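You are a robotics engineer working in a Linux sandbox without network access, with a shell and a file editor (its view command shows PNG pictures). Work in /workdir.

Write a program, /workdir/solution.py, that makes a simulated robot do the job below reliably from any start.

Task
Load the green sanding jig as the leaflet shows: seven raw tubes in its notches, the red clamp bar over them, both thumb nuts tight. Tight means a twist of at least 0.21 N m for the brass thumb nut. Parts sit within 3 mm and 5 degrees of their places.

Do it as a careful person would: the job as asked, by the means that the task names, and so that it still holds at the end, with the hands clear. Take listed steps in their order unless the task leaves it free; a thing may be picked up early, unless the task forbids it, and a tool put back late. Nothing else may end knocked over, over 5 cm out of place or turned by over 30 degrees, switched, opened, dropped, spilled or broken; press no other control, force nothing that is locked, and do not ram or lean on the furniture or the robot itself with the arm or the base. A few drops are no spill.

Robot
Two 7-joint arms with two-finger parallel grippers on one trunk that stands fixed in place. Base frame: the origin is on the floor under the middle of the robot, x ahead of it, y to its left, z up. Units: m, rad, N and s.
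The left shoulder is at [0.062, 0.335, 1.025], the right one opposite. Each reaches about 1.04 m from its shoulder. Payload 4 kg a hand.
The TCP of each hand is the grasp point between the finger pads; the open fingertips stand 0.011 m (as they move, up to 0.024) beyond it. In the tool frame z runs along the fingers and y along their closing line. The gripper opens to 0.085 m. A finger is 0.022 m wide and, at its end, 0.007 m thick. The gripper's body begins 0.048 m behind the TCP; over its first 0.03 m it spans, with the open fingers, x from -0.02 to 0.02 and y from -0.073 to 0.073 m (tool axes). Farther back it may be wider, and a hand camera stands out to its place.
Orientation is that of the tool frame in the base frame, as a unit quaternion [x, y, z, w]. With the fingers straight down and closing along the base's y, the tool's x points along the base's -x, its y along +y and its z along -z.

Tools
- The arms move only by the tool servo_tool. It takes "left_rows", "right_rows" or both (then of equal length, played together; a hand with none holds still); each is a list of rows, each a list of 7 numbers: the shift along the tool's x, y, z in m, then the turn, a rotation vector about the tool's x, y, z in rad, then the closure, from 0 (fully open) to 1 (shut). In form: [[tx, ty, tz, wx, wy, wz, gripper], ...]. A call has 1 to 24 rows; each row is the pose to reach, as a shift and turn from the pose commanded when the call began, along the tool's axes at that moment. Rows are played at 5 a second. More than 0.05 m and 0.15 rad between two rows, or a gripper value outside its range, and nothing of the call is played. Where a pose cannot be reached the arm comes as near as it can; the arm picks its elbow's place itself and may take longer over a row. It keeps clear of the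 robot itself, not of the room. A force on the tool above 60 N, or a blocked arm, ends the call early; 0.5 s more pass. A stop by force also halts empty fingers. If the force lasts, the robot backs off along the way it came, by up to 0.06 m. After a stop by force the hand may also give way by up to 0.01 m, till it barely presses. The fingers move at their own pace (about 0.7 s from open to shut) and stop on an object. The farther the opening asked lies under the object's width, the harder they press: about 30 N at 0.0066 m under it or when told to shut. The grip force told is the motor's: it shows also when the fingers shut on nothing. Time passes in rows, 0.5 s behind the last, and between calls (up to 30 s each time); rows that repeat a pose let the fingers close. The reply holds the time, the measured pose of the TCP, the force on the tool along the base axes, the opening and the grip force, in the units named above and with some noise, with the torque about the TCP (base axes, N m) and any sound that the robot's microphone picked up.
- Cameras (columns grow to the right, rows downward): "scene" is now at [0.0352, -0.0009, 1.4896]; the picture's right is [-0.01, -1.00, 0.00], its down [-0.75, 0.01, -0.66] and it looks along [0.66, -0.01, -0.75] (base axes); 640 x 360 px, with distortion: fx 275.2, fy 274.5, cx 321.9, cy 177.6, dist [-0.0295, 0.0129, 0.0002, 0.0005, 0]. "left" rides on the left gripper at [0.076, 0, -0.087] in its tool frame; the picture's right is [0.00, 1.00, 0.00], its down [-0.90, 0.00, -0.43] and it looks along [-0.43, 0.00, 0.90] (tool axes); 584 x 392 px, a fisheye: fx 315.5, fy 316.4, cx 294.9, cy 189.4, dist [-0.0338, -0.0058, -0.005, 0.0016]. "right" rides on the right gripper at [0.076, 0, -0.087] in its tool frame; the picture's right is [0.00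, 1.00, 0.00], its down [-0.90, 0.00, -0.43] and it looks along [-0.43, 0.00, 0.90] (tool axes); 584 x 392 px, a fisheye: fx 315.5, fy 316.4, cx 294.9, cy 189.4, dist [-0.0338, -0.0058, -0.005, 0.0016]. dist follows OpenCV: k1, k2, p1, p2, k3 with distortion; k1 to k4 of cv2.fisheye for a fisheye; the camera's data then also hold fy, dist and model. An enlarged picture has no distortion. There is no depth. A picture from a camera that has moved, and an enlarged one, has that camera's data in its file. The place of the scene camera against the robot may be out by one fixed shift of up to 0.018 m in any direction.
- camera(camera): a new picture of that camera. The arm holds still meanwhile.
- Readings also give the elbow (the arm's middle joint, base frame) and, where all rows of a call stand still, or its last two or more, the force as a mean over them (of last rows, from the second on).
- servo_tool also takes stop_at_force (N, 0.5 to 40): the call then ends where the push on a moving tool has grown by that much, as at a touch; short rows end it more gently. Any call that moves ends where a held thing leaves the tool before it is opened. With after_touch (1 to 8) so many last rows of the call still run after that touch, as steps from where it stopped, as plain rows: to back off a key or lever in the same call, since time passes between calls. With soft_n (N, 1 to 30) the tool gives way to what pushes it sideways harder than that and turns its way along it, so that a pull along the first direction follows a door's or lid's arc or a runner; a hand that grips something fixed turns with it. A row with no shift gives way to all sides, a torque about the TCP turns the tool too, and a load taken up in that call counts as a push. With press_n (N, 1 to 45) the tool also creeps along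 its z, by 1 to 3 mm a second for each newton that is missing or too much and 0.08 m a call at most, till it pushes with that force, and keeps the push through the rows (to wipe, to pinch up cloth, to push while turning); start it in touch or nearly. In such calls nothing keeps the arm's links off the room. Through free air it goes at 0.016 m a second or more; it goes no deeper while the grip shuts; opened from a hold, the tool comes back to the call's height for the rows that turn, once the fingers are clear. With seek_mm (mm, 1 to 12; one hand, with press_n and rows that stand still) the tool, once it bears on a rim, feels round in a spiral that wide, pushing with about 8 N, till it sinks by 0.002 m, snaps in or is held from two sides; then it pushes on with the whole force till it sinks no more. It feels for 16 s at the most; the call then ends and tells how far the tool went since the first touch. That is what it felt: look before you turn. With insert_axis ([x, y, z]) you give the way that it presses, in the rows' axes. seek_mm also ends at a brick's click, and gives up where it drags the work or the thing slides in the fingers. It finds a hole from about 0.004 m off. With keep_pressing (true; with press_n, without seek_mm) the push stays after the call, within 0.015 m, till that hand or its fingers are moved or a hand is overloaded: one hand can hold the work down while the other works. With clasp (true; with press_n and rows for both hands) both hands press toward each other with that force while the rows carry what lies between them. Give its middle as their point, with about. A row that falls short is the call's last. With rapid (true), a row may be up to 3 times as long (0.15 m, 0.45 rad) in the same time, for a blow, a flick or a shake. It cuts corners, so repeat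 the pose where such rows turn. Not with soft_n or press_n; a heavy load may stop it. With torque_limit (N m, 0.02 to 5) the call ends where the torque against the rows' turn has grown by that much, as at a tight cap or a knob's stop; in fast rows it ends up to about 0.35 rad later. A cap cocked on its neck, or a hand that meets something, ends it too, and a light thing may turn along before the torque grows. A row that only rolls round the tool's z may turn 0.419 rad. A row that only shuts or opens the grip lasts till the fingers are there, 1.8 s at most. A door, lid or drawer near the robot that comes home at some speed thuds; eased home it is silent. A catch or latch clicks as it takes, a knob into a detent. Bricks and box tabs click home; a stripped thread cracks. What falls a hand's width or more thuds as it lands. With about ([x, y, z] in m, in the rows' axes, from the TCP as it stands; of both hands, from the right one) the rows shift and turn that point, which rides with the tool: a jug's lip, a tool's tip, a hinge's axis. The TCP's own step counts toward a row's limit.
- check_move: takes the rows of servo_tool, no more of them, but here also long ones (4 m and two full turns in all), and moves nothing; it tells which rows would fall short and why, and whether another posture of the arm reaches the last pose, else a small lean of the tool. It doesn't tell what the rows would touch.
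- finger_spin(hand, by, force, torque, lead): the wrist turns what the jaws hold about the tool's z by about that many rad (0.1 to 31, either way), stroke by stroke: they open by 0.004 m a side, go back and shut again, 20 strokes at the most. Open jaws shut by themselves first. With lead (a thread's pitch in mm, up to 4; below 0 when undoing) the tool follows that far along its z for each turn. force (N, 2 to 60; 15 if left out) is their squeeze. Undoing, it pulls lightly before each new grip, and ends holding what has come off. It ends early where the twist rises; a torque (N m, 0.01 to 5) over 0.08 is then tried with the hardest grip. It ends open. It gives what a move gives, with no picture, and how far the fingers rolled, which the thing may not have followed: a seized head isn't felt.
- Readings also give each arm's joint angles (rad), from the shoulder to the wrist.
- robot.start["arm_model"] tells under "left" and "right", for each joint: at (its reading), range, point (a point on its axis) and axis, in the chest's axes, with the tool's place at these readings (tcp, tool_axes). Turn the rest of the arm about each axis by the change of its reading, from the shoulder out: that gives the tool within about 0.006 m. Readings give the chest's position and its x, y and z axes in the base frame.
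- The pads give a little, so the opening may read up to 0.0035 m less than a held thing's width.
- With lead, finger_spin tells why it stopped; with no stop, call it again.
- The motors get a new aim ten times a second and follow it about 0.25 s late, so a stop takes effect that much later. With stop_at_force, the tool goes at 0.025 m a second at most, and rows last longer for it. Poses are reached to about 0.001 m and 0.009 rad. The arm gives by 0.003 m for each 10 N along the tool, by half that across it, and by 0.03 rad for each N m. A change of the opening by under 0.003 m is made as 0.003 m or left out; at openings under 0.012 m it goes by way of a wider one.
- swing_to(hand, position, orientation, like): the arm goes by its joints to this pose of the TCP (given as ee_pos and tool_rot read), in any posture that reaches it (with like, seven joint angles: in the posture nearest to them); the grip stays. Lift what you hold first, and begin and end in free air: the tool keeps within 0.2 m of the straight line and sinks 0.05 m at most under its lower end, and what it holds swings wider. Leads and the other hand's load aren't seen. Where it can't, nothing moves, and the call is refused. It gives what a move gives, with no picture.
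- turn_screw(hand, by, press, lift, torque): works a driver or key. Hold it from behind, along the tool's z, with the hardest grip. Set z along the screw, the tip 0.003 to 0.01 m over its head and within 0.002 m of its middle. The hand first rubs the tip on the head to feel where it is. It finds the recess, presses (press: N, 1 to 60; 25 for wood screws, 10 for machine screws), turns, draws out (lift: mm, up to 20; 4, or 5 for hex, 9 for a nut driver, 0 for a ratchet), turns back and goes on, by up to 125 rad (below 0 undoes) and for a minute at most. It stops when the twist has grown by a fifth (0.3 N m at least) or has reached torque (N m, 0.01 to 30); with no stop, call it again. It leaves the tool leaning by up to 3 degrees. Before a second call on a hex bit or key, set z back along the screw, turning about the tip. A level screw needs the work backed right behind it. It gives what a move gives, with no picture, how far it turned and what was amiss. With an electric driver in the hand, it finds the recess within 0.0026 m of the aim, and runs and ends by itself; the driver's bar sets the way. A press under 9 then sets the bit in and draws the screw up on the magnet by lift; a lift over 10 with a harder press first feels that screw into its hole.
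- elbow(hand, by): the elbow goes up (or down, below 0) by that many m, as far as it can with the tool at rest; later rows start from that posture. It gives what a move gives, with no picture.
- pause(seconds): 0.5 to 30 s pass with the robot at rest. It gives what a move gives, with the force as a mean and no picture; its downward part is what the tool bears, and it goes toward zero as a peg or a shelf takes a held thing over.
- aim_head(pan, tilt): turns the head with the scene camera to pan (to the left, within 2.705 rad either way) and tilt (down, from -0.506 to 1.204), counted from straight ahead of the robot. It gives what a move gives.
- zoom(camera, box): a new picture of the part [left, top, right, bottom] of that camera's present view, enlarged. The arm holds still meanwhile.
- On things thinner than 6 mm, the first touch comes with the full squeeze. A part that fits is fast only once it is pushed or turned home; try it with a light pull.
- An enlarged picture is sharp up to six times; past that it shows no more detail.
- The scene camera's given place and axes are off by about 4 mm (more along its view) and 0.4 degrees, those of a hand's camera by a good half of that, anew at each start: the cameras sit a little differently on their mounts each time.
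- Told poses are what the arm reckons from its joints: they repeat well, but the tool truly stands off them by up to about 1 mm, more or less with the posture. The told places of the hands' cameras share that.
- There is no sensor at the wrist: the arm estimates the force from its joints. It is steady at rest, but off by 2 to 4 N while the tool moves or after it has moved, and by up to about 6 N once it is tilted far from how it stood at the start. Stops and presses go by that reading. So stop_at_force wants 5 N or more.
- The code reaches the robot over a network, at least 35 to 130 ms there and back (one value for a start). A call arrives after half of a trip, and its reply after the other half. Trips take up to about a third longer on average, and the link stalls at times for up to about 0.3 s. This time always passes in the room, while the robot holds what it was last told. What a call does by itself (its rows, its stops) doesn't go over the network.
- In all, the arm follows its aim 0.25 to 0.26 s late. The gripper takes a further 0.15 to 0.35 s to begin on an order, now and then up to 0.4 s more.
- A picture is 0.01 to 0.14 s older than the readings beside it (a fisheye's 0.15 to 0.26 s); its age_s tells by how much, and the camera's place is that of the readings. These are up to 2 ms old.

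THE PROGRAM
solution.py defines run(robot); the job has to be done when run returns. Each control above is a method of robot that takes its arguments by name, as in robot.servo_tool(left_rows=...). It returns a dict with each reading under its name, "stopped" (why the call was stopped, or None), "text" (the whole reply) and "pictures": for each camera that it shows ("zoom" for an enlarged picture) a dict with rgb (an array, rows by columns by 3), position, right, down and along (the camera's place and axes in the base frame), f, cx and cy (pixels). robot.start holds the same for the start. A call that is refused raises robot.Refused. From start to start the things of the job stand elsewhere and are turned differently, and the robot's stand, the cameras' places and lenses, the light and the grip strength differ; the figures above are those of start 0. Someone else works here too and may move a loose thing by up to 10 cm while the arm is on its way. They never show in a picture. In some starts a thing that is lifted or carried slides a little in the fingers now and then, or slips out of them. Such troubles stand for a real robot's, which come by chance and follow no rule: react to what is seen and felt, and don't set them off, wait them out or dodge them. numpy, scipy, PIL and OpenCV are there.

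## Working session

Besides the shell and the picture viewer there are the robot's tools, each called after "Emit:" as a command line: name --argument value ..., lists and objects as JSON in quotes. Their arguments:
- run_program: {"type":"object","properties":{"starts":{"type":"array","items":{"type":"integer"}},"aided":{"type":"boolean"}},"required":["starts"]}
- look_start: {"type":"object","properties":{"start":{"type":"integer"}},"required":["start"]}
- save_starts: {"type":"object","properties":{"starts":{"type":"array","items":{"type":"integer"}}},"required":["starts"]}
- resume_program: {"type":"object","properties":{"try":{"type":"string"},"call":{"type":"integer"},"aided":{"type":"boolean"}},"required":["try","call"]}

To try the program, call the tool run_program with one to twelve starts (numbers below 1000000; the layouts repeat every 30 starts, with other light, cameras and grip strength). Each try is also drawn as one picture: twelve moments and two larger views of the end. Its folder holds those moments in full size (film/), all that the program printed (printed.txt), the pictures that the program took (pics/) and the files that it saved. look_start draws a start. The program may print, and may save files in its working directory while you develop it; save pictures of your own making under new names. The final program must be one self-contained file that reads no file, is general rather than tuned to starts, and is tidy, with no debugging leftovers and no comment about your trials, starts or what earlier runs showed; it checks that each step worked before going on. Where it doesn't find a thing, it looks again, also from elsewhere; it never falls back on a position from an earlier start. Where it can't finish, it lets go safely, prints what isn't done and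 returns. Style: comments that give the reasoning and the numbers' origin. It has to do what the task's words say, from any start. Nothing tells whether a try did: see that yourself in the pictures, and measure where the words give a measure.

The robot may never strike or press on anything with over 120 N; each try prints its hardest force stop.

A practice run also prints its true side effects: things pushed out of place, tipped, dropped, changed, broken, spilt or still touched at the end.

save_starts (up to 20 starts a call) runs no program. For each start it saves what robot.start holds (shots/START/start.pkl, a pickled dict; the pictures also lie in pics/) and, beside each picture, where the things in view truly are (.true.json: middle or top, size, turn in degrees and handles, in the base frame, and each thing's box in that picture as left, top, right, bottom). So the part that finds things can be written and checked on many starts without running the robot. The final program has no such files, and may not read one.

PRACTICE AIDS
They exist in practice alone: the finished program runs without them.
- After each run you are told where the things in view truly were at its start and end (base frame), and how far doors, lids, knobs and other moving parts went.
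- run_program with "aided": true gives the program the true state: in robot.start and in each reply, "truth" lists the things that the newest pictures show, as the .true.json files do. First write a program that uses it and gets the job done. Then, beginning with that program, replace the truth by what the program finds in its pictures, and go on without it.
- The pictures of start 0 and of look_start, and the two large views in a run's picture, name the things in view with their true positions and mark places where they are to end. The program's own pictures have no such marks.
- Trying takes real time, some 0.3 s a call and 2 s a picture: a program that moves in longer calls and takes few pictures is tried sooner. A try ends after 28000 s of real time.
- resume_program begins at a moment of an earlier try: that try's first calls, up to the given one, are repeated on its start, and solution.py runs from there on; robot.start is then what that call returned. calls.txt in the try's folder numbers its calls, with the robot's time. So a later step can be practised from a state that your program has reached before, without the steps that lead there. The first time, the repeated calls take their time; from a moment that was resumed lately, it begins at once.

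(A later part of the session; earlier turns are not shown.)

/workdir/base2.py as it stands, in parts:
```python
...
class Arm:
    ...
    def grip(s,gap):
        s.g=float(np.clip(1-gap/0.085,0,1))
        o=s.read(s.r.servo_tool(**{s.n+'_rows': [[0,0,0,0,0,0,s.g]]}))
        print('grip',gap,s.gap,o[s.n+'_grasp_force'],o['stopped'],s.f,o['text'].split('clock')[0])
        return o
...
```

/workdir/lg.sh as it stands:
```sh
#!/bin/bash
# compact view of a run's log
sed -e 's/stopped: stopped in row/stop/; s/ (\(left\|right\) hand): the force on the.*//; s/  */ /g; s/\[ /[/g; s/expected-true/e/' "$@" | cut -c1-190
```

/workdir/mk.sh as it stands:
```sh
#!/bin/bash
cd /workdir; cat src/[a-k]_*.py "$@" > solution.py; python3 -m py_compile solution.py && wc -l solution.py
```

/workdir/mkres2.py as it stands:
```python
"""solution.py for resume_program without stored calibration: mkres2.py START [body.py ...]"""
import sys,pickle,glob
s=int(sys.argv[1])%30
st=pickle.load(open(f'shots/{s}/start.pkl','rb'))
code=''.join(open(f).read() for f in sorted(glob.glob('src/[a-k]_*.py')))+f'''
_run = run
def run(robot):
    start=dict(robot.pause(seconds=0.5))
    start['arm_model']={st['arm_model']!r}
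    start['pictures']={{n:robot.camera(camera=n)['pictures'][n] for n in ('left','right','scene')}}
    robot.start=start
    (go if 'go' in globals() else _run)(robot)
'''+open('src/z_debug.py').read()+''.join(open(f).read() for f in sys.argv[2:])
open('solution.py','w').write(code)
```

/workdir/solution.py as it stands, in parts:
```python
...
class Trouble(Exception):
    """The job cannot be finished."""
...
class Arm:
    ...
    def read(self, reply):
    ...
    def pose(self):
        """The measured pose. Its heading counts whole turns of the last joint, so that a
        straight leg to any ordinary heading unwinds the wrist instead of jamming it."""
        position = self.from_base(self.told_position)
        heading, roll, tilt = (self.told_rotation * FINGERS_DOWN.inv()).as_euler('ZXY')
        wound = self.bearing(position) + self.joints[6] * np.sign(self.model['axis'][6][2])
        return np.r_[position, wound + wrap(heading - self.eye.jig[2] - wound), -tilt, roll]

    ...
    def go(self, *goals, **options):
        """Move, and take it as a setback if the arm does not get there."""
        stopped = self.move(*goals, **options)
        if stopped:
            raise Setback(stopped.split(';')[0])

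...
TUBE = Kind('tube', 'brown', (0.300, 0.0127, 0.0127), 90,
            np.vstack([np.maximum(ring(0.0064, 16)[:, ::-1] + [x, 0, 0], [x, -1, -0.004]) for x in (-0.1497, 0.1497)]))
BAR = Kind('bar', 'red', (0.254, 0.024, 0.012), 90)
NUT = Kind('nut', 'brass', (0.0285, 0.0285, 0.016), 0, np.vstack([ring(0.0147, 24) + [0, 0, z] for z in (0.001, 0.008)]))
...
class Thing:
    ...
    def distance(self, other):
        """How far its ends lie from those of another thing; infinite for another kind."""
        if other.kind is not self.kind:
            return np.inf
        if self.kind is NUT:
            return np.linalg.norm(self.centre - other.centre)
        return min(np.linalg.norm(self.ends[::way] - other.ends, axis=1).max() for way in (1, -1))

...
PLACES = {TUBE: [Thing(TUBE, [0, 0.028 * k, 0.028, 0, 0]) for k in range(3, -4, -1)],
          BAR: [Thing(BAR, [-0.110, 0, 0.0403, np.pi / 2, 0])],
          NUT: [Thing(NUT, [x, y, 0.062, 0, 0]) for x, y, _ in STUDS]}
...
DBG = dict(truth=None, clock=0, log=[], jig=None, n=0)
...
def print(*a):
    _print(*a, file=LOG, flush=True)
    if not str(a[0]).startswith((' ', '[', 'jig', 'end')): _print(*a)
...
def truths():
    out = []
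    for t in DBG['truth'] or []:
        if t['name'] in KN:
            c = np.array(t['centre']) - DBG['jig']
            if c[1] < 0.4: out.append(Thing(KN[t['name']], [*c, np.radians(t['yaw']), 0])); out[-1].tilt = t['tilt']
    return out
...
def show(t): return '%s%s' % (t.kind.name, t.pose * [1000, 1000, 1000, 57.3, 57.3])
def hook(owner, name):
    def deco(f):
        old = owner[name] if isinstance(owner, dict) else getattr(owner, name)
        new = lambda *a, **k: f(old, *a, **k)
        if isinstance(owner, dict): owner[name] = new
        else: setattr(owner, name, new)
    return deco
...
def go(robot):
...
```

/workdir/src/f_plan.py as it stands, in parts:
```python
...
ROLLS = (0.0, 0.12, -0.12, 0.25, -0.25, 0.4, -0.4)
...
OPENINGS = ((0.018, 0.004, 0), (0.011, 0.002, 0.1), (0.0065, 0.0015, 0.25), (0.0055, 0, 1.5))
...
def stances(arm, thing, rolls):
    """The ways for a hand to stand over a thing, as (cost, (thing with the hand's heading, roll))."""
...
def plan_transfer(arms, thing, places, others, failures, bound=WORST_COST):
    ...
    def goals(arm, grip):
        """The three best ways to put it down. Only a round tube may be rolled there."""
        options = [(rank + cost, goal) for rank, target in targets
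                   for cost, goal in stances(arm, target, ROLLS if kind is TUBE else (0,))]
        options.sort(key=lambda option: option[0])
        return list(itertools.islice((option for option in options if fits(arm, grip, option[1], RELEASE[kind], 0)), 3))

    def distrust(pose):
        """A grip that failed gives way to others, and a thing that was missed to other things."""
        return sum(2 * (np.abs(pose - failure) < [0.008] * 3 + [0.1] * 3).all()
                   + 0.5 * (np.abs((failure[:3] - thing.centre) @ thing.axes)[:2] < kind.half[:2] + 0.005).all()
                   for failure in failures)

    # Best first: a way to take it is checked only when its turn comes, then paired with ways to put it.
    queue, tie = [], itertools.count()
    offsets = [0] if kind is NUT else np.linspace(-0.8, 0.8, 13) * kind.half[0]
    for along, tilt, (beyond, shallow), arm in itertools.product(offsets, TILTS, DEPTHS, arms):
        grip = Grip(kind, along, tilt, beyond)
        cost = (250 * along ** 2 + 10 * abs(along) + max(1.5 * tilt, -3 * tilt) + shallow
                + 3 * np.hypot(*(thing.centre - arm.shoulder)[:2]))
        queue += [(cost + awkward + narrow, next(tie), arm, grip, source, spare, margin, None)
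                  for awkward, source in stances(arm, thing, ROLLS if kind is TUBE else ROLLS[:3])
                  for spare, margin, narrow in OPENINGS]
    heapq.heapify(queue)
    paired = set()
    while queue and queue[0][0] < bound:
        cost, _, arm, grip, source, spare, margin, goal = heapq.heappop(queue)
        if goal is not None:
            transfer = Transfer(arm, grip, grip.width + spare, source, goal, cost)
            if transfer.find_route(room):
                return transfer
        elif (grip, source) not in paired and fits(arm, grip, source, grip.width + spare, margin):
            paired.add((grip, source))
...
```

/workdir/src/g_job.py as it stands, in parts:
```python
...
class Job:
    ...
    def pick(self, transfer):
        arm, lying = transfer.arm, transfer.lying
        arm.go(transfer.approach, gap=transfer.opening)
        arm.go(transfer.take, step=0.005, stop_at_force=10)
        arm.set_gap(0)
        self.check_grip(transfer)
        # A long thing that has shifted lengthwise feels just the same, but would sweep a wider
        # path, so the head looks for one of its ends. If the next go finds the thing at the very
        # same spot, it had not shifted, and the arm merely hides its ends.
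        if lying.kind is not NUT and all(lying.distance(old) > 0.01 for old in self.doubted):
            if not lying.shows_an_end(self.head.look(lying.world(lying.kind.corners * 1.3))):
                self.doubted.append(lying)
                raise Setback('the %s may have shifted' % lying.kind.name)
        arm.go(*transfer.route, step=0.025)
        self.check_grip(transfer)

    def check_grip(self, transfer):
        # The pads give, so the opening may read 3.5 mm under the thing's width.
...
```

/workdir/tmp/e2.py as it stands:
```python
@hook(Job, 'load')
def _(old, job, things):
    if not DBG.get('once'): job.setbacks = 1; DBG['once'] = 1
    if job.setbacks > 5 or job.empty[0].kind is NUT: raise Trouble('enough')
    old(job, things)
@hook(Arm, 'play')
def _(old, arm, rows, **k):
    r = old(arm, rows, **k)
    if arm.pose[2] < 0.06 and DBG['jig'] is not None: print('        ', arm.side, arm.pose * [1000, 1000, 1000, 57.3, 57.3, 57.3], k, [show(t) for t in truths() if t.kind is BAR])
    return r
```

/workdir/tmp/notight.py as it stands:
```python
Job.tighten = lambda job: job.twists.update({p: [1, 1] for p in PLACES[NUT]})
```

```bash
cd /workdir && python3 - <<'E'
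import re
p='src/f_plan.py'; s=open(p).read()
s=s.replace('''        """The three best ways to put it down. Only a round tube may be rolled there."""
        options = [(rank + cost, goal) for rank, target in targets
                   for cost, goal in stances(arm, target, ROLLS if kind is TUBE else (0,))]
''','''        """The three best ways to put it down. Only a round tube may be rolled there, and the
        bar only goes level onto its studs if it is held near its middle."""
        options = [(rank + cost, goal) for rank, target in targets
                   if target not in PLACES[BAR] or abs(grip.along) < 0.045
                   for cost, goal in stances(arm, target, ROLLS if kind is TUBE else (0,))]
''')
s=s.replace('''                  for awkward, source in stances(arm, thing, ROLLS if kind is TUBE else ROLLS[:3])
                  for spare, margin, narrow in OPENINGS]
''','''                  for awkward, source in stances(arm, thing, ROLLS if kind is TUBE else ROLLS[:3])
                  if not jammed or along * np.sign(source[0].pitch) < -0.08
                  for spare, margin, narrow in OPENINGS]
''')
s=s.replace('''    # Best first: a way to take it''','''    # A bar that sits askew on its studs locks on them, unless it is lifted by its lower end.
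    jammed = thing.distance(PLACES[BAR][0]) < 0.04 and abs(thing.pitch) > 0.03
    # Best first: a way to take it''')
open(p,'w').write(s)
E
cat > tmp/e4.py <<'E'
@hook(Job, 'load')
def _(old, job, things):
    if job.setbacks > 5 or job.empty[0].kind is NUT: raise Trouble('enough')
    old(job, things)
@hook(Arm, 'play')
def _(old, arm, rows, **k):
    r = old(arm, rows, **k)
    if arm.pose[2] < 0.12 and DBG['jig'] is not None: print('        ', arm.side, arm.pose * [1000, 1000, 1000, 57.3, 57.3, 57.3], k, [(show(t), t.tilt) for t in truths() if t.kind is BAR])
    return r
E
python3 mkres2.py 1023 tmp/e4.py && python3 -m py_compile solution.py && echo ok
```

```text
ok
```

Emit:
resume_program --try "031_start1023" --call 191 --aided true

```text
start 1023: the program ran to its end; ended at 527 s after 105 calls; force stops 0; side effects: none; picture: runs/042_start1023/film.png
truly, at the start (base frame, m): raw tube middle [0.66, -0.375, 0.762], turned -3.0 degrees; raw tube middle [0.662, -0.344, 0.762], turned -3.0 degrees; raw tube middle [0.664, -0.313, 0.762], turned -3.0 degrees; raw tube middle [0.665, -0.282, 0.762], turned -3.0 degrees; raw tube middle [0.667, -0.251, 0.762], turned -3.0 degrees; raw tube middle [0.669, -0.22, 0.762], turned -3.0 degrees; raw tube middle [0.73, 0.053, 0.757], turned -106.0 degrees; red clamp bar middle [0.676, 0.169, 0.746], turned -1.0 degrees; brass thumb nut middle [0.608, 0.25, 0.748], turned 18.0 degrees; brass thumb nut middle [0.772, 0.242, 0.748], turned -157.0 degrees; long wooden cradle middle [0.665, -0.282, 0.751], turned -3.0 degrees; leaflet middle [0.919, -0.022, 0.885], turned -90.0 degrees
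truly, at the end (base frame, m): raw tube middle [0.685, -0.106, 0.768], turned 0.0 degrees; raw tube middle [0.686, -0.078, 0.768], turned 0.0 degrees; raw tube middle [0.685, -0.05, 0.768], turned 0.0 degrees; raw tube middle [0.686, -0.022, 0.768], turned 0.0 degrees; raw tube middle [0.686, 0.007, 0.768], turned 0.0 degrees; raw tube middle [0.686, 0.035, 0.768], turned 0.0 degrees; raw tube middle [0.686, 0.062, 0.768], turned 0.0 degrees; red clamp bar middle [0.575, -0.022, 0.78], turned -90.0 degrees; brass thumb nut middle [0.608, 0.25, 0.748], turned 18.0 degrees; brass thumb nut middle [0.772, 0.242, 0.748], turned -157.0 degrees; long wooden cradle middle [0.665, -0.284, 0.751], turned -3.0 degrees
Looking again: stopped in row 11 (right hand): the arm was blocked
Not done, as enough: 2 nut(s) not in place, the left nut not tight, the right nut not tight.
```

```bash
cd /workdir && ./lg.sh runs/042_start1023/log.txt | cut -c1-230
```

```text
jig [685. -22. 740.] [-5.1 14.8 6.9] [0.4 -0. 0.1] [-0.2 0.1 -1.3] t 402 0.65 0.58 0.61
[44] t 402 survey ctttttttbnn seated [0.4 0.8 0.5 1.5 1.9 1.4 0.9] moved []
 right [-142.4 -9.1 105.7 96.2 22.8 0. ] {} [('bar[-110. 1. 52. -90. 0.]', 8)]
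 right [-23.4 3.5 105.8 96.2 22.8 -0.2] {} [('bar[-110. 1. 52. -90. 0.]', 8)]
 located bar[-82.8 -2.2 16. -83.9 0. ] err [27.2 -3.2 -36. ] h106 t8 -> ('[0.5 -1.4 -1.1] h9 t8', 'sup 0.90', 'p105')
 [50] right along -85 tilt 0.00 beyond 19.5 open 42 h -90 roll 0.0 -> bar[-100. 170. 6. 0. 0.] roll 0.0 via 0
 right [-70.3 47.8 115.5 -5.3 13.4 0.2] {} [('bar[-110. 1. 52. -90. 0.]', 8)]
 right [-110.2 86. 61.7 -89.4 6.2 -0. ] {'stop_at_force': 10} [('bar[-110. 1. 52. -90. 0.]', 8)]
 right [-110.4 86.1 61.9 -89.4 6.2 -0. ] {} [('bar[-110. 1. 52. -90. 0.]', 8)]
 end bar 0.50 -0.50 0.13 -0.50
 [56] SLIDE bar [83.7 0.2 19. 0. ] -> [61.1 40.9 23.9 0. ] z 64
 [56] stop 11 (right hand): the arm was blocked; the commanded pose is 
 right [-111.9 77.4 63.5 -55.7 10.5 -2.5] {} [('bar[-110. 1. 53. -89. 0.]', 7)]
Looking again: stopped in row 11 (right hand): the arm was blocked
 [57] SLIDE bar [61.1 40.9 23.9 0. ] -> [61.9 38.5 23.8 0. ] z 64
 [57] stop 3
 right [-111.7 76.7 63.6 -57.7 10.4 -2.4] {'stop_at_force': 6} [('bar[-110. 1. 53. -89. 0.]', 7)]
 right [-111.7 77.7 63.8 -55.7 10.4 -2.4] {} [('bar[-110. 1. 52. -90. 0.]', 7)]
 right [-109.8 79.9 114.2 -53.8 10.4 -2.6] {} [('bar[-110. 1. 52. -90. 0.]', 7)]
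[63] t 440 survey ctttttttbnn seated [0.4 0.7 0.7 1.6 1.9 1.4 0.9] moved []
 left [-23. 5.6 106.7 -83.5 23.1 -0.1] {} [('bar[-110. 1. 52. -90. 0.]', 7)]
 left [-142.2 -6.8 106.6 -83.8 23. -0.1] {} [('bar[-110. 1. 52. -90. 0.]', 7)]
 located bar[-82.9 -2.1 16. -83.9 0. ] err [27.1 -3.1 -36. ] h107 t7 -> ('[-0.3 0.3 0.7] h8 t7', 'sup 0.91', 'p124')
 [68] left along -85 tilt 0.15 beyond 21.5 open 42 h -90 roll 0.0 -> bar[-30. 170. 6. 0. 0.] roll 0.0 via 0
 left [-111.3 91.6 63.3 -89.8 15.8 -0. ] {'stop_at_force': 10} [('bar[-110. 1. 52. -90. 0.]', 7)]
 left [-110.9 91.3 63.5 -89.6 15.8 0.1] {} [('bar[-110. 1. 52. -90. 0.]', 7)]
 end bar 0.50 -0.50 -0.49 -0.50
 left [-114.8 130.3 118.8 -44.8 12.3 -0. ] {} [('bar[-51. 67. 102. -45. 0.]', 4)]
 [74] carried gap 24.0 e [-1. 0. 1.2] h0 t0
 left [-118. 170.3 89. -0.1 8.7 0.2] {'stop_at_force': 14} [('bar[-29. 170. 66. 0. 0.]', 0)]
 left [-118. 169.8 55.2 -0.1 8.8 0.2] {'stop_at_force': 14} [('bar[-30. 170. 33. 0. 0.]', 0)]
 left [-117.2 169.2 28.9 0.2 8.8 -0.1] {'stop_at_force': 14} [('bar[-29. 169. 6. 0. 0.]', 0)]
 left [-117.2 169.2 28.9 0.2 8.9 -0.1] {} [('bar[-29. 169. 6. 0. 0.]', 0)]
 put e [-1. 1. -0.] h0 t0
 left [-117.4 169.8 114.7 0.2 8.9 -0.1] {} [('bar[-29. 169. 6. 0. 0.]', 0)]
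[83] t 483 survey ctttttttbnn seated [1.9 1.6 1.4 1.1 1.6 1.5 1. ] moved ['bar[-29. 169. 6. 0. 0.]']
 left [-29.5 229.8 95.9 0.1 22.8 -0. ] {} [('bar[-29. 169. 6. 0. 0.]', 0)]
 left [-28.6 109.8 96.1 0.1 22.8 -0. ] {} [('bar[-29. 169. 6. 0. 0.]', 0)]
 located bar[-28.8 169.6 6. 0.2 -0. ] err [0.2 0.6 0. ] h3 t0 -> ('[0.3 0.1 0. ] h3 t0', 'sup 0.91', 'p0')
 [88] left along 0 tilt 0.00 beyond 19.5 open 42 h 0 roll 0.0 -> bar[-110. 0. 40.3 -90. -0. ] roll 0.0 via 0
 left [-28.9 168.7 111.1 0.5 0. 0. ] {} [('bar[-29. 169. 6. 0. 0.]', 0)]
 left [-28.5 169.1 63.5 0.5 0. 0. ] {'stop_at_force': 10} [('bar[-29. 169. 6. 0. 0.]', 0)]
 left [-28.9 169.3 25. -0.1 -0. 0. ] {'stop_at_force': 10} [('bar[-29. 169. 6. 0. 0.]', 0)]
 left [-28.9 169.4 25.2 -0.1 -0. 0. ] {} [('bar[-29. 169. 6. 0. 0.]', 0)]
 end bar -0.50 -0.50 0.50 -0.50
 left [-66.2 89.9 101.6 -41.8 0. 0.3] {} [('bar[-66. 90. 82. -42. 0.]', 0)]
 left [-110.1 -0.4 101.3 -89.9 -0. -0.2] {} [('bar[-110. 0. 82. -90. 0.]', 0)]
 [95] carried gap 24.0 e [0. -0. 0.] h0 t0
 left [-109.7 -0.1 91.6 -89.9 -0. 0. ] {'stop_at_force': 14} [('bar[-110. 0. 73. -90. 0.]', 0)]
 left [-110.3 0.2 81.8 -89.9 -0. -0.2] {'stop_at_force': 6} [('bar[-110. 0. 63. -90. 0.]', 0)]
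 left [-110.5 0.2 81.9 -89.9 -0. -0.2] {} [('bar[-110. 0. 63. -90. 0.]', 0)]
 left [-110.6 -0.5 59.8 -89.9 -0. 0. ] {'stop_at_force': 14} [('bar[-110. 0. 40. -90. 0.]', 0)]
 left [-110.7 -0.5 60. -89.9 -0. -0.2] {} [('bar[-110. 0. 40. -90. 0.]', 0)]
 put e [0. -0. 0.3] h0 t0
 left [-110.9 -0.7 114.5 -89.9 -0. -0.2] {} [('bar[-110. 0. 40. -90. 0.]', 0)]
[105] t 526 survey cbnnttttttt seated [1.2 0. 0. 0. 0. 0. 0. 0. ] moved ['bar[-110. 0. 40. -90. 0.]']
Not done, as enough: 2 nut(s) not in place, the left nut not tight, the right nut not tight.
end t 526 real 146 ['tube[0. -84. 28. 0. 0.]', 'tube[1. -56. 28. 0. 0.]', 'tube[0. -28. 28. 0. 0.]', 'tube[1. 0. 28. 0. 0.]', 'tube[1. 29. 28. 0. 0.]', 'tube[1. 57. 28. 0. 0.]', 'tube[1. 84.
```

```bash
cd /workdir && python3 - <<'E'
p='src/g_job.py'; s=open(p).read()
s=s.replace('''        arm.go(*transfer.route, step=0.025)
        self.check_grip(transfer)

    def check_grip''','''        arm.go(transfer.route[0], step=0.005, stop_at_force=25)        # nothing here weighs 5 N: more is a snag
        arm.go(*transfer.route[1:], step=0.025)
        self.check_grip(transfer)

    def check_grip''')
open(p,'w').write(s)
E
python3 mkres2.py 1029 tmp/e2.py && python3 -m py_compile solution.py && echo ok
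```

```text
ok
```

Emit:
resume_program --try "031_start1029" --call 184 --aided true

```text
start 1029: the program ran to its end; ended at 508 s after 98 calls; force stops 0; side effects: none; picture: runs/043_start1029/film.png
truly, at the start (base frame, m): raw tube middle [0.675, -0.271, 0.762], turned -1.0 degrees; raw tube middle [0.676, -0.24, 0.762], turned -1.0 degrees; raw tube middle [0.677, -0.209, 0.762], turned -1.0 degrees; raw tube middle [0.72, 0.132, 0.757], turned 62.0 degrees; raw tube middle [0.678, -0.147, 0.762], turned -1.0 degrees; raw tube middle [0.679, -0.116, 0.762], turned -1.0 degrees; raw tube middle [0.679, -0.085, 0.762], turned -1.0 degrees; red clamp bar middle [0.675, 0.258, 0.746], turned -2.0 degrees; brass thumb nut middle [0.644, 0.351, 0.748], turned -169.0 degrees; brass thumb nut middle [0.788, 0.321, 0.748], turned -68.0 degrees; long wooden cradle middle [0.677, -0.178, 0.751], turned -1.0 degrees
truly, at the end (base frame, m): raw tube middle [0.684, -0.006, 0.768], turned 0.0 degrees; raw tube middle [0.685, 0.022, 0.768], turned 0.0 degrees; raw tube middle [0.686, 0.05, 0.768], turned 0.0 degrees; raw tube middle [0.684, 0.162, 0.768], turned 0.0 degrees; raw tube middle [0.685, 0.079, 0.768], turned 0.0 degrees; raw tube middle [0.684, 0.107, 0.768], turned 0.0 degrees; raw tube middle [0.685, 0.134, 0.768], turned 0.0 degrees; red clamp bar middle [0.575, 0.078, 0.78], turned -90.0 degrees; brass thumb nut middle [0.644, 0.351, 0.748], turned -169.0 degrees; brass thumb nut middle [0.788, 0.321, 0.748], turned -68.0 degrees; long wooden cradle middle [0.677, -0.178, 0.751], turned -1.0 degrees
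Looking again: the fingers do not hold the bar
Not done, as enough: 2 nut(s) not in place, the left nut not tight, the right nut not tight.
```

```bash
cd /workdir && ./lg.sh runs/043_start1029/log.txt | cut -c1-230
```

```text
jig [685. 78. 740.] [-12. -4.6 -1.6] [0.1 -0.4 -1.3] [0.2 0.3 1.7] t 396 0.68 0.58 0.59
[45] t 396 survey ctttttttbnn seated [3.1 0.9 1.2 2. 1.5 1.4 0.9] moved []
 located bar[-31. 147.1 6. 1.2 0. ] err [-0. 0.1 0. ] h3 t0 -> ('[-0.5 -0.9 0. ] h6 t0', 'sup 0.57', 'p0')
 right [-0.6 146.5 44.4 1.4 34.3 -0.1] {'stop_at_force': 10} ['bar[-31. 147. 6. 1. 0.]']
 [54] stop 9
 right [-0.5 147.5 37.3 1.4 34.3 -0.1] {'stop_at_force': 6} ['bar[-30. 147. 6. 1. 0.]']
 [55] MOVED bar[-30. 147. 6. 1. 0.] -> bar[-71. 148. 6. 1. 0.] hand 43 -> 33
 right [-42.1 147.5 37.1 1.5 35. 0.4] {'press_n': 8} ['bar[-71. 148. 6. 1. 0.]']
 right [-42.5 147.4 37.2 1.5 35.1 0.4] {} ['bar[-71. 148. 6. 1. 0.]']
[61] t 434 survey ctttttttbnn seated [3.2 0.9 1.3 0.5 1.3 0.9 1.2] moved ['bar[-71. 148. 6. 1. 0.]']
 located bar[-71.2 148.1 6. 1.2 0. ] err [-0.2 0.1 0. ] h3 t0 -> ('[-0. -0.8 0. ] h3 t0', 'sup 0.78', 'p-0')
 [66] left along -102 tilt 0.00 beyond 19.5 open 35 h 1 roll 0.0 -> bar[-30. 170. 6. 0. 0.] roll 0.0 via 0
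 [68] MOVED bar[-71. 148. 6. 1. 0.] -> bar[-22. 201. 6. 2. 0.] hand 166 -> 122
 left [-172.8 145.2 24.9 1.3 -0.1 -0.2] {'stop_at_force': 10} ['bar[-22. 201. 6. 2. 0.]']
 left [-172.7 145.3 25.2 1.3 -0.1 0.2] {} ['bar[-22. 201. 6. 2. 0.]']
Looking again: the fingers do not hold the bar
 left [-172.7 145.3 25.2 1.3 -0.1 0.2] {} ['bar[-22. 201. 6. 2. 0.]']
[76] t 461 survey ctttttttbnn seated [3.3 0.7 0.7 1.4 1.7 1.1 1. ] moved ['bar[-22. 201. 6. 2. 0.]']
 located bar[-21.8 201.3 6. 2.2 0. ] err [0.2 0.3 0. ] h4 t0 -> ('[0.1 -0.4 -0. ] h4 t0', 'sup 0.92', 'p-0')
 located nut[101.4 242.2 8. 0. 0. ] err [-1.6 -0.8 -0. ] h0 t0 -> ('[0.4 -0.2 -0. ] h0 t0', 'sup 0.90', 'p0')
 [81] left along 0 tilt 0.00 beyond 19.5 open 42 h 2 roll 0.0 -> bar[-110. 0. 40.3 -90. -0. ] roll 0.0 via 0
 left [-22.3 200.4 25.5 2.3 -0. -0.1] {'stop_at_force': 10} ['bar[-22. 201. 6. 2. 0.]']
 left [-21.3 200.5 25.4 2.3 -0. -0.2] {} ['bar[-22. 200. 6. 2. 0.]']
 end bar 0.39 -0.50 0.50 -0.50
 [88] carried gap 23.9 e [-1. -1. 0.] h0 t0
 left [-109.8 -0.3 59.6 -90.1 -0. 0.2] {'stop_at_force': 14} ['bar[-109. 0. 40. -90. 0.]']
 left [-110. -0.2 59.6 -90.1 -0. 0. ] {} ['bar[-110. 0. 40. -90. 0.]']
 put e [0. 0. 0.3] h0 t0
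[98] t 507 survey cbnnttttttt seated [0.7 0. 0. 0. 0. 0. 0. 0. ] moved ['bar[-110. 0. 40. -90. 0.]']
Not done, as enough: 2 nut(s) not in place, the left nut not tight, the right nut not tight.
end t 507 real 134 ['tube[-1. -84. 28. 0. 0.]', 'tube[0. -56. 28. 0. 0.]', 'tube[1. -28. 28. 0. 0.]', 'tube[-1. 84. 28. 0. 0.]', 'tube[0. 1. 28. 0. 0.]', 'tube[-1. 29. 28. 0. 0.]', 'tube[0. 
```

```bash
cd /workdir && ./mk.sh src/z_debug.py tmp/notight.py && rm -rf old/src_044 && cp -r src old/src_044
cat > ok.py <<'E'
"""ok.py NNN: one line per try of an aided run, from its log's end line."""
import sys,glob,re,ast
import numpy as np
for n in sys.argv[1:]:
  for d in sorted(glob.glob(f'runs/{n}_start*'),key=lambda d:int(d.split('start')[1])):
    L=open(d+'/log.txt').read().split('\n'); e=[l for l in L if l.startswith('end t')][0]
    T=[(t.split('[')[0],np.array(t.split('[')[1][:-1].split(),float)) for t in ast.literal_eval(e[e.index('['):])]
    tubes=sum(k=='tube' and abs(p[0])<2.5 and abs(p[2]-28)<1.5 and abs((p[1]+14)%28-14)<2.5 for k,p in T)
    bar=sum(k=='bar' and abs(p[0]+110)<2.5 and abs(p[1])<2.5 and abs(p[2]-40)<1.5 for k,p in T)
    nuts=[int(p[2]) for k,p in T if k=='nut' and abs(p[0]+110)<2.5 and abs(abs(p[1])-113)<2.5]
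    print(d.split('start')[1],tubes,bar,nuts,e.split('[')[0],[l[:60] for l in L if l.startswith(('Look','Not','CRASH'))])
E
```

```text
1495 solution.py
```

Emit:
run_program --starts '[400,401,402,403,404,405,406,407,408,409,410,411]' --aided true

```text
start 400: the program ran to its end; ended at 454 s after 240 calls; force stops 0; side effects: none; picture: runs/044_start400/film.png
truly, at the start (base frame, m): raw tube middle [0.679, -0.334, 0.762], turned 3.0 degrees; raw tube middle [0.677, -0.303, 0.762], turned 3.0 degrees; raw tube middle [0.676, -0.272, 0.762], turned 3.0 degrees; raw tube middle [0.758, -0.237, 0.762], turned 2.0 degrees; raw tube middle [0.673, -0.21, 0.762], turned 3.0 degrees; raw tube middle [0.671, -0.179, 0.762], turned 3.0 degrees; raw tube middle [0.646, 0.018, 0.756], turned 82.0 degrees; red clamp bar middle [0.639, 0.232, 0.746], turned -8.0 degrees; brass thumb nut middle [0.714, 0.308, 0.748], turned -6.0 degrees; brass thumb nut middle [0.789, 0.299, 0.748], turned -153.0 degrees; long wooden cradle middle [0.674, -0.241, 0.751], turned 3.0 degrees
truly, at the end (base frame, m): raw tube middle [0.684, -0.028, 0.768], turned 0.0 degrees; raw tube middle [0.685, 0.028, 0.768], turned 0.0 degrees; raw tube middle [0.685, 0.056, 0.768], turned 0.0 degrees; raw tube middle [0.685, -0.056, 0.768], turned 0.0 degrees; raw tube middle [0.684, 0.001, 0.768], turned 0.0 degrees; raw tube middle [0.684, 0.085, 0.768], turned 0.0 degrees; raw tube middle [0.684, 0.113, 0.768], turned 180.0 degrees; red clamp bar middle [0.574, 0.027, 0.78], turned -90.0 degrees; brass thumb nut middle [0.575, 0.141, 0.802], turned -31.0 degrees; brass thumb nut middle [0.575, -0.085, 0.802], turned 161.0 degrees; long wooden cradle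 middle [0.674, -0.241, 0.751], turned 3.0 degrees
Done: the jig is loaded and both nuts are tight.

start 401: the program ran to its end; ended at 449 s after 237 calls; force stops 0; side effects: none; picture: runs/044_start401/film.png
truly, at the start (base frame, m): raw tube middle [0.685, -0.273, 0.762], turned 0.0 degrees; raw tube middle [0.685, -0.242, 0.762], turned 0.0 degrees; raw tube middle [0.685, -0.211, 0.762], turned 0.0 degrees; raw tube middle [0.645, -0.149, 0.762], turned 180.0 degrees; raw tube middle [0.733, 0.164, 0.758], turned -74.0 degrees; raw tube middle [0.685, -0.118, 0.762], turned 0.0 degrees; raw tube middle [0.685, -0.087, 0.762], turned 0.0 degrees; red clamp bar middle [0.618, 0.262, 0.746], turned -17.0 degrees; brass thumb nut middle [0.562, 0.348, 0.748], turned -9.0 degrees; brass thumb nut middle [0.721, 0.352, 0.748], turned 100.0 degrees; long wooden cradle middle [0.685, -0.18, 0.751], turned 0.0 degrees
truly, at the end (base frame, m): raw tube middle [0.686, -0.006, 0.768], turned 0.0 degrees; raw tube middle [0.686, 0.022, 0.768], turned 0.0 degrees; raw tube middle [0.686, 0.05, 0.768], turned 0.0 degrees; raw tube middle [0.685, 0.079, 0.768], turned -180.0 degrees; raw tube middle [0.685, 0.162, 0.768], turned 0.0 degrees; raw tube middle [0.685, 0.107, 0.768], turned 0.0 degrees; raw tube middle [0.686, 0.135, 0.768], turned 0.0 degrees; red clamp bar middle [0.575, 0.078, 0.78], turned -90.0 degrees; brass thumb nut middle [0.575, 0.191, 0.802], turned -33.0 degrees; brass thumb nut middle [0.575, -0.035, 0.802], turned 58.0 degrees; long wooden cradle middle [0.685, -0.181, 0.751], turned 0.0 degrees
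Done: the jig is loaded and both nuts are tight.

start 402: the program ran to its end; ended at 433 s after 237 calls; force stops 0; side effects: none; picture: runs/044_start402/film.png
truly, at the start (base frame, m): raw tube middle [0.676, -0.236, 0.762], turned 2.0 degrees; raw tube middle [0.675, -0.205, 0.762], turned 2.0 degrees; raw tube middle [0.674, -0.174, 0.762], turned 2.0 degrees; raw tube middle [0.672, -0.143, 0.762], turned 2.0 degrees; raw tube middle [0.671, -0.112, 0.762], turned 2.0 degrees; raw tube middle [0.67, -0.081, 0.762], turned 2.0 degrees; raw tube middle [0.739, 0.18, 0.759], turned -60.0 degrees; red clamp bar middle [0.757, 0.311, 0.746], turned 0.0 degrees; brass thumb nut middle [0.649, 0.425, 0.748], turned -64.0 degrees; brass thumb nut middle [0.835, 0.371, 0.748], turned 141.0 degrees; long wooden cradle middle [0.672, -0.143, 0.751], turned 2.0 degrees
truly, at the end (base frame, m): raw tube middle [0.735, 0.044, 0.768], turned 0.0 degrees; raw tube middle [0.735, 0.073, 0.768], turned 0.0 degrees; raw tube middle [0.735, 0.1, 0.768], turned 0.0 degrees; raw tube middle [0.735, 0.128, 0.768], turned 0.0 degrees; raw tube middle [0.734, 0.156, 0.768], turned 0.0 degrees; raw tube middle [0.735, 0.184, 0.768], turned 0.0 degrees; raw tube middle [0.736, 0.213, 0.768], turned 0.0 degrees; red clamp bar middle [0.625, 0.129, 0.78], turned -90.0 degrees; brass thumb nut middle [0.625, 0.015, 0.802], turned -175.0 degrees; brass thumb nut middle [0.625, 0.241, 0.802], turned 139.0 degrees; long wooden cradle middle [0.672, -0.143, 0.751], turned 2.0 degrees
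Done: the jig is loaded and both nuts are tight.

start 403: the program ran to its end; ended at 453 s after 240 calls; force stops 0; side effects: none; picture: runs/044_start403/film.png
truly, at the start (base frame, m): raw tube middle [0.685, -0.323, 0.762], turned 0.0 degrees; raw tube middle [0.685, -0.292, 0.762], turned 0.0 degrees; raw tube middle [0.685, -0.261, 0.762], turned 0.0 degrees; raw tube middle [0.685, -0.23, 0.762], turned 0.0 degrees; raw tube middle [0.685, -0.199, 0.762], turned 0.0 degrees; raw tube middle [0.685, -0.168, 0.762], turned 0.0 degrees; raw tube middle [0.65, 0.098, 0.757], turned 74.0 degrees; red clamp bar middle [0.654, 0.196, 0.746], turned -178.0 degrees; brass thumb nut middle [0.793, 0.277, 0.748], turned 116.0 degrees; brass thumb nut middle [0.725, 0.31, 0.748], turned -32.0 degrees; long wooden cradle middle [0.685, -0.23, 0.751], turned 0.0 degrees
truly, at the end (base frame, m): raw tube middle [0.686, -0.056, 0.768], turned 0.0 degrees; raw tube middle [0.685, -0.027, 0.768], turned 0.0 degrees; raw tube middle [0.685, 0.0, 0.768], turned 0.0 degrees; raw tube middle [0.685, 0.029, 0.768], turned 0.0 degrees; raw tube middle [0.686, 0.056, 0.768], turned 0.0 degrees; raw tube middle [0.685, 0.084, 0.768], turned 0.0 degrees; raw tube middle [0.685, 0.112, 0.768], turned -180.0 degrees; red clamp bar middle [0.575, 0.027, 0.78], turned 90.0 degrees; brass thumb nut middle [0.575, -0.085, 0.802], turned 70.0 degrees; brass thumb nut middle [0.575, 0.141, 0.802], turned -55.0 degrees; long wooden cradle middle [0.685, -0.23, 0.751], turned 0.0 degrees
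Done: the jig is loaded and both nuts are tight.

start 404: the program ran to its end; ended at 447 s after 237 calls; force stops 0; side effects: none; picture: runs/044_start404/film.png
truly, at the start (base frame, m): raw tube middle [0.717, -0.38, 0.762], turned -2.0 degrees; raw tube middle [0.718, -0.349, 0.762], turned -2.0 degrees; raw tube middle [0.719, -0.318, 0.762], turned -2.0 degrees; raw tube middle [0.72, -0.287, 0.762], turned -2.0 degrees; raw tube middle [0.677, 0.017, 0.757], turned 114.0 degrees; raw tube middle [0.722, -0.225, 0.762], turned -2.0 degrees; raw tube middle [0.723, -0.194, 0.762], turned -2.0 degrees; red clamp bar middle [0.743, 0.153, 0.746], turned 1.0 degrees; brass thumb nut middle [0.639, 0.258, 0.748], turned 176.0 degrees; brass thumb nut middle [0.735, 0.234, 0.748], turned 164.0 degrees; long wooden cradle middle [0.72, -0.287, 0.751], turned -2.0 degrees
truly, at the end (base frame, m): raw tube middle [0.735, -0.106, 0.768], turned 0.0 degrees; raw tube middle [0.735, -0.078, 0.768], turned 0.0 degrees; raw tube middle [0.735, -0.05, 0.768], turned 0.0 degrees; raw tube middle [0.735, -0.022, 0.768], turned 0.0 degrees; raw tube middle [0.736, 0.062, 0.768], turned 180.0 degrees; raw tube middle [0.734, 0.006, 0.768], turned 0.0 degrees; raw tube middle [0.736, 0.035, 0.768], turned 0.0 degrees; red clamp bar middle [0.626, -0.022, 0.78], turned -90.0 degrees; brass thumb nut middle [0.625, -0.135, 0.802], turned 110.0 degrees; brass thumb nut middle [0.625, 0.091, 0.802], turned 142.0 degrees; long wooden cradle middle [0.72, -0.287, 0.751], turned -2.0 degrees
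Done: the jig is loaded and both nuts are tight.

start 405: the program ran to its end; ended at 479 s after 253 calls; force stops 0; side effects: none; picture: runs/044_start405/film.png
truly, at the start (base frame, m): raw tube middle [0.628, -0.327, 0.762], turned 1.0 degrees; raw tube middle [0.628, -0.296, 0.762], turned 1.0 degrees; raw tube middle [0.628, -0.265, 0.762], turned 1.0 degrees; raw tube middle [0.627, -0.234, 0.762], turned 1.0 degrees; raw tube middle [0.627, -0.203, 0.762], turned 1.0 degrees; raw tube middle [0.627, -0.172, 0.762], turned 1.0 degrees; raw tube middle [0.626, -0.141, 0.762], turned 1.0 degrees; red clamp bar middle [0.687, 0.23, 0.746], turned -16.0 degrees; brass thumb nut middle [0.74, 0.337, 0.748], turned -44.0 degrees; brass thumb nut middle [0.549, 0.311, 0.748], turned -66.0 degrees; long wooden cradle middle [0.627, -0.234, 0.751], turned 1.0 degrees
truly, at the end (base frame, m): raw tube middle [0.686, -0.056, 0.768], turned 0.0 degrees; raw tube middle [0.686, -0.027, 0.768], turned 0.0 degrees; raw tube middle [0.686, 0.0, 0.768], turned 0.0 degrees; raw tube middle [0.686, 0.028, 0.768], turned 0.0 degrees; raw tube middle [0.686, 0.056, 0.768], turned 0.0 degrees; raw tube middle [0.686, 0.085, 0.768], turned 0.0 degrees; raw tube middle [0.686, 0.113, 0.768], turned 0.0 degrees; red clamp bar middle [0.576, 0.028, 0.78], turned -90.0 degrees; brass thumb nut middle [0.575, -0.085, 0.802], turned -90.0 degrees; brass thumb nut middle [0.575, 0.141, 0.802], turned -65.0 degrees; long wooden cradle middle [0.627, -0.235, 0.751], turned 1.0 degrees
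Looking again: the fingers do not hold the nut
Done: the jig is loaded and both nuts are tight.

start 406: the program ran to its end; ended at 487 s after 256 calls; force stops 0; side effects: none; picture: runs/044_start406/film.png
truly, at the start (base frame, m): raw tube middle [0.763, -0.307, 0.746], turned 4.0 degrees; raw tube middle [0.675, -0.251, 0.762], turned 1.0 degrees; raw tube middle [0.674, -0.22, 0.762], turned 1.0 degrees; raw tube middle [0.673, -0.189, 0.762], turned 1.0 degrees; raw tube middle [0.672, -0.158, 0.762], turned 1.0 degrees; raw tube middle [0.672, -0.127, 0.762], turned 1.0 degrees; raw tube middle [0.671, -0.096, 0.762], turned 1.0 degrees; red clamp bar middle [0.629, 0.291, 0.746], turned -3.0 degrees; brass thumb nut middle [0.664, 0.349, 0.748], turned 99.0 degrees; brass thumb nut middle [0.544, 0.376, 0.748], turned 58.0 degrees; long wooden cradle middle [0.673, -0.189, 0.751], turned 1.0 degrees
truly, at the end (base frame, m): raw tube middle [0.686, -0.006, 0.768], turned 0.0 degrees; raw tube middle [0.686, 0.022, 0.768], turned 0.0 degrees; raw tube middle [0.685, 0.05, 0.768], turned 0.0 degrees; raw tube middle [0.684, 0.078, 0.768], turned 0.0 degrees; raw tube middle [0.685, 0.107, 0.768], turned 0.0 degrees; raw tube middle [0.685, 0.135, 0.768], turned 0.0 degrees; raw tube middle [0.685, 0.162, 0.768], turned 0.0 degrees; red clamp bar middle [0.574, 0.077, 0.781], turned -90.0 degrees; brass thumb nut middle [0.575, 0.191, 0.802], turned 106.0 degrees; brass thumb nut middle [0.575, -0.035, 0.802], turned -77.0 degrees; long wooden cradle middle [0.673, -0.189, 0.751], turned 1.0 degrees
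Looking again: stopped in row 8 (left hand): the held thing left the tool
Done: the jig is loaded and both nuts are tight.

start 407: the program ran to its end; ended at 441 s after 237 calls; force stops 0; side effects: none; picture: runs/044_start407/film.png
truly, at the start (base frame, m): raw tube middle [0.663, -0.327, 0.762], turned -2.0 degrees; raw tube middle [0.664, -0.296, 0.762], turned -2.0 degrees; raw tube middle [0.67, 0.002, 0.756], turned 48.0 degrees; raw tube middle [0.666, -0.234, 0.762], turned -2.0 degrees; raw tube middle [0.667, -0.203, 0.762], turned -2.0 degrees; raw tube middle [0.668, -0.172, 0.762], turned -2.0 degrees; raw tube middle [0.669, -0.141, 0.762], turned -2.0 degrees; red clamp bar middle [0.705, 0.202, 0.746], turned -1.0 degrees; brass thumb nut middle [0.67, 0.29, 0.748], turned 23.0 degrees; brass thumb nut middle [0.724, 0.344, 0.748], turned 147.0 degrees; long wooden cradle middle [0.666, -0.234, 0.751], turned -2.0 degrees; leaflet middle [0.919, 0.028, 0.885], turned -90.0 degrees
truly, at the end (base frame, m): raw tube middle [0.685, -0.056, 0.768], turned 0.0 degrees; raw tube middle [0.685, -0.027, 0.768], turned 0.0 degrees; raw tube middle [0.685, 0.113, 0.768], turned 0.0 degrees; raw tube middle [0.684, 0.001, 0.768], turned 0.0 degrees; raw tube middle [0.685, 0.029, 0.768], turned 0.0 degrees; raw tube middle [0.685, 0.057, 0.768], turned 0.0 degrees; raw tube middle [0.684, 0.084, 0.768], turned 0.0 degrees; red clamp bar middle [0.575, 0.027, 0.78], turned -90.0 degrees; brass thumb nut middle [0.575, 0.141, 0.802], turned 0.0 degrees; brass thumb nut middle [0.575, -0.085, 0.802], turned 100.0 degrees; long wooden cradle middle [0.666, -0.235, 0.751], turned -2.0 degrees
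Done: the jig is loaded and both nuts are tight.

start 408: the program ran to its end; ended at 434 s after 236 calls; force stops 0; side effects: none; picture: runs/044_start408/film.png
truly, at the start (base frame, m): raw tube middle [0.686, -0.33, 0.762], turned 2.0 degrees; raw tube middle [0.685, -0.299, 0.762], turned 2.0 degrees; raw tube middle [0.684, -0.268, 0.762], turned 2.0 degrees; raw tube middle [0.682, -0.237, 0.762], turned 2.0 degrees; raw tube middle [0.681, -0.206, 0.762], turned 2.0 degrees; raw tube middle [0.65, 0.098, 0.757], turned -46.0 degrees; raw tube middle [0.636, -0.147, 0.762], turned -177.0 degrees; red clamp bar middle [0.651, 0.199, 0.746], turned 1.0 degrees; brass thumb nut middle [0.693, 0.255, 0.748], turned -115.0 degrees; brass thumb nut middle [0.608, 0.252, 0.748], turned 122.0 degrees; long wooden cradle middle [0.682, -0.237, 0.751], turned 2.0 degrees
truly, at the end (base frame, m): raw tube middle [0.684, -0.056, 0.768], turned 0.0 degrees; raw tube middle [0.684, -0.028, 0.768], turned 0.0 degrees; raw tube middle [0.684, 0.001, 0.768], turned 0.0 degrees; raw tube middle [0.684, 0.028, 0.768], turned 0.0 degrees; raw tube middle [0.685, 0.056, 0.768], turned 0.0 degrees; raw tube middle [0.686, 0.113, 0.768], turned 0.0 degrees; raw tube middle [0.684, 0.084, 0.768], turned 180.0 degrees; red clamp bar middle [0.574, 0.028, 0.78], turned -90.0 degrees; brass thumb nut middle [0.575, -0.085, 0.802], turned -159.0 degrees; brass thumb nut middle [0.575, 0.141, 0.802], turned 99.0 degrees; long wooden cradle middle [0.682, -0.237, 0.751], turned 3.0 degrees
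Done: the jig is loaded and both nuts are tight.

start 409: the program ran to its end; ended at 452 s after 241 calls; force stops 0; side effects: none; picture: runs/044_start409/film.png
truly, at the start (base frame, m): raw tube middle [0.677, -0.284, 0.762], turned -2.0 degrees; raw tube middle [0.679, -0.253, 0.762], turned -2.0 degrees; raw tube middle [0.68, -0.222, 0.762], turned -2.0 degrees; raw tube middle [0.681, -0.191, 0.762], turned -2.0 degrees; raw tube middle [0.635, 0.154, 0.759], turned 76.0 degrees; raw tube middle [0.684, -0.129, 0.762], turned -2.0 degrees; raw tube middle [0.685, -0.098, 0.762], turned -2.0 degrees; red clamp bar middle [0.652, 0.287, 0.746], turned -11.0 degrees; brass thumb nut middle [0.66, 0.392, 0.748], turned 158.0 degrees; brass thumb nut middle [0.552, 0.359, 0.748], turned 142.0 degrees; long wooden cradle middle [0.681, -0.191, 0.751], turned -2.0 degrees
truly, at the end (base frame, m): raw tube middle [0.685, -0.006, 0.768], turned 0.0 degrees; raw tube middle [0.685, 0.023, 0.768], turned 0.0 degrees; raw tube middle [0.685, 0.05, 0.768], turned 0.0 degrees; raw tube middle [0.685, 0.078, 0.768], turned 0.0 degrees; raw tube middle [0.686, 0.163, 0.768], turned 180.0 degrees; raw tube middle [0.685, 0.106, 0.768], turned 0.0 degrees; raw tube middle [0.686, 0.134, 0.768], turned 0.0 degrees; red clamp bar middle [0.575, 0.078, 0.78], turned -90.0 degrees; brass thumb nut middle [0.575, -0.035, 0.802], turned 113.0 degrees; brass thumb nut middle [0.575, 0.191, 0.802], turned -150.0 degrees; long wooden cradle middle [0.681, -0.192, 0.751], turned -2.0 degrees
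Done: the jig is loaded and both nuts are tight.

start 410: the program ran to its end; ended at 442 s after 236 calls; force stops 0; side effects: none; picture: runs/044_start410/film.png
truly, at the start (base frame, m): raw tube middle [0.716, -0.29, 0.762], turned -1.0 degrees; raw tube middle [0.716, -0.259, 0.762], turned -1.0 degrees; raw tube middle [0.717, -0.228, 0.762], turned -1.0 degrees; raw tube middle [0.718, -0.197, 0.762], turned -1.0 degrees; raw tube middle [0.718, -0.166, 0.762], turned -1.0 degrees; raw tube middle [0.74, 0.081, 0.756], turned 52.0 degrees; raw tube middle [0.72, -0.104, 0.762], turned -1.0 degrees; red clamp bar middle [0.715, 0.278, 0.746], turned 0.0 degrees; brass thumb nut middle [0.793, 0.371, 0.748], turned 87.0 degrees; brass thumb nut middle [0.658, 0.361, 0.748], turned -107.0 degrees; long wooden cradle middle [0.718, -0.197, 0.751], turned -1.0 degrees
truly, at the end (base frame, m): raw tube middle [0.735, -0.006, 0.768], turned 0.0 degrees; raw tube middle [0.735, 0.022, 0.768], turned 0.0 degrees; raw tube middle [0.735, 0.051, 0.768], turned 0.0 degrees; raw tube middle [0.735, 0.079, 0.768], turned 0.0 degrees; raw tube middle [0.735, 0.107, 0.768], turned 0.0 degrees; raw tube middle [0.734, 0.163, 0.768], turned 0.0 degrees; raw tube middle [0.735, 0.134, 0.768], turned 0.0 degrees; red clamp bar middle [0.625, 0.078, 0.78], turned -90.0 degrees; brass thumb nut middle [0.625, 0.191, 0.802], turned 64.0 degrees; brass thumb nut middle [0.625, -0.035, 0.802], turned -128.0 degrees
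Done: the jig is loaded and both nuts are tight.

start 411: the program ran to its end; ended at 491 s after 256 calls; force stops 0; side effects: none; picture: runs/044_start411/film.png
truly, at the start (base frame, m): raw tube middle [0.685, -0.373, 0.762], turned 0.0 degrees; raw tube middle [0.685, -0.342, 0.762], turned 0.0 degrees; raw tube middle [0.685, -0.311, 0.762], turned 0.0 degrees; raw tube middle [0.685, -0.28, 0.762], turned 0.0 degrees; raw tube middle [0.617, 0.005, 0.757], turned 85.0 degrees; raw tube middle [0.685, -0.218, 0.762], turned 0.0 degrees; raw tube middle [0.715, -0.019, 0.756], turned 79.0 degrees; red clamp bar middle [0.675, 0.158, 0.746], turned -2.0 degrees; brass thumb nut middle [0.571, 0.249, 0.748], turned -78.0 degrees; brass thumb nut middle [0.699, 0.219, 0.748], turned -117.0 degrees
truly, at the end (base frame, m): raw tube middle [0.686, -0.106, 0.768], turned 0.0 degrees; raw tube middle [0.685, -0.078, 0.768], turned 0.0 degrees; raw tube middle [0.685, -0.049, 0.768], turned 0.0 degrees; raw tube middle [0.686, -0.022, 0.768], turned 0.0 degrees; raw tube middle [0.685, 0.006, 0.768], turned 0.0 degrees; raw tube middle [0.686, 0.034, 0.768], turned 0.0 degrees; raw tube middle [0.685, 0.062, 0.768], turned 0.0 degrees; red clamp bar middle [0.575, -0.022, 0.78], turned -90.0 degrees; brass thumb nut middle [0.575, 0.091, 0.802], turned -100.0 degrees; brass thumb nut middle [0.575, -0.135, 0.802], turned -160.0 degrees; long wooden cradle middle [0.685, -0.282, 0.751], turned 0.0 degrees
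Done: the jig is loaded and both nuts are tight.
```

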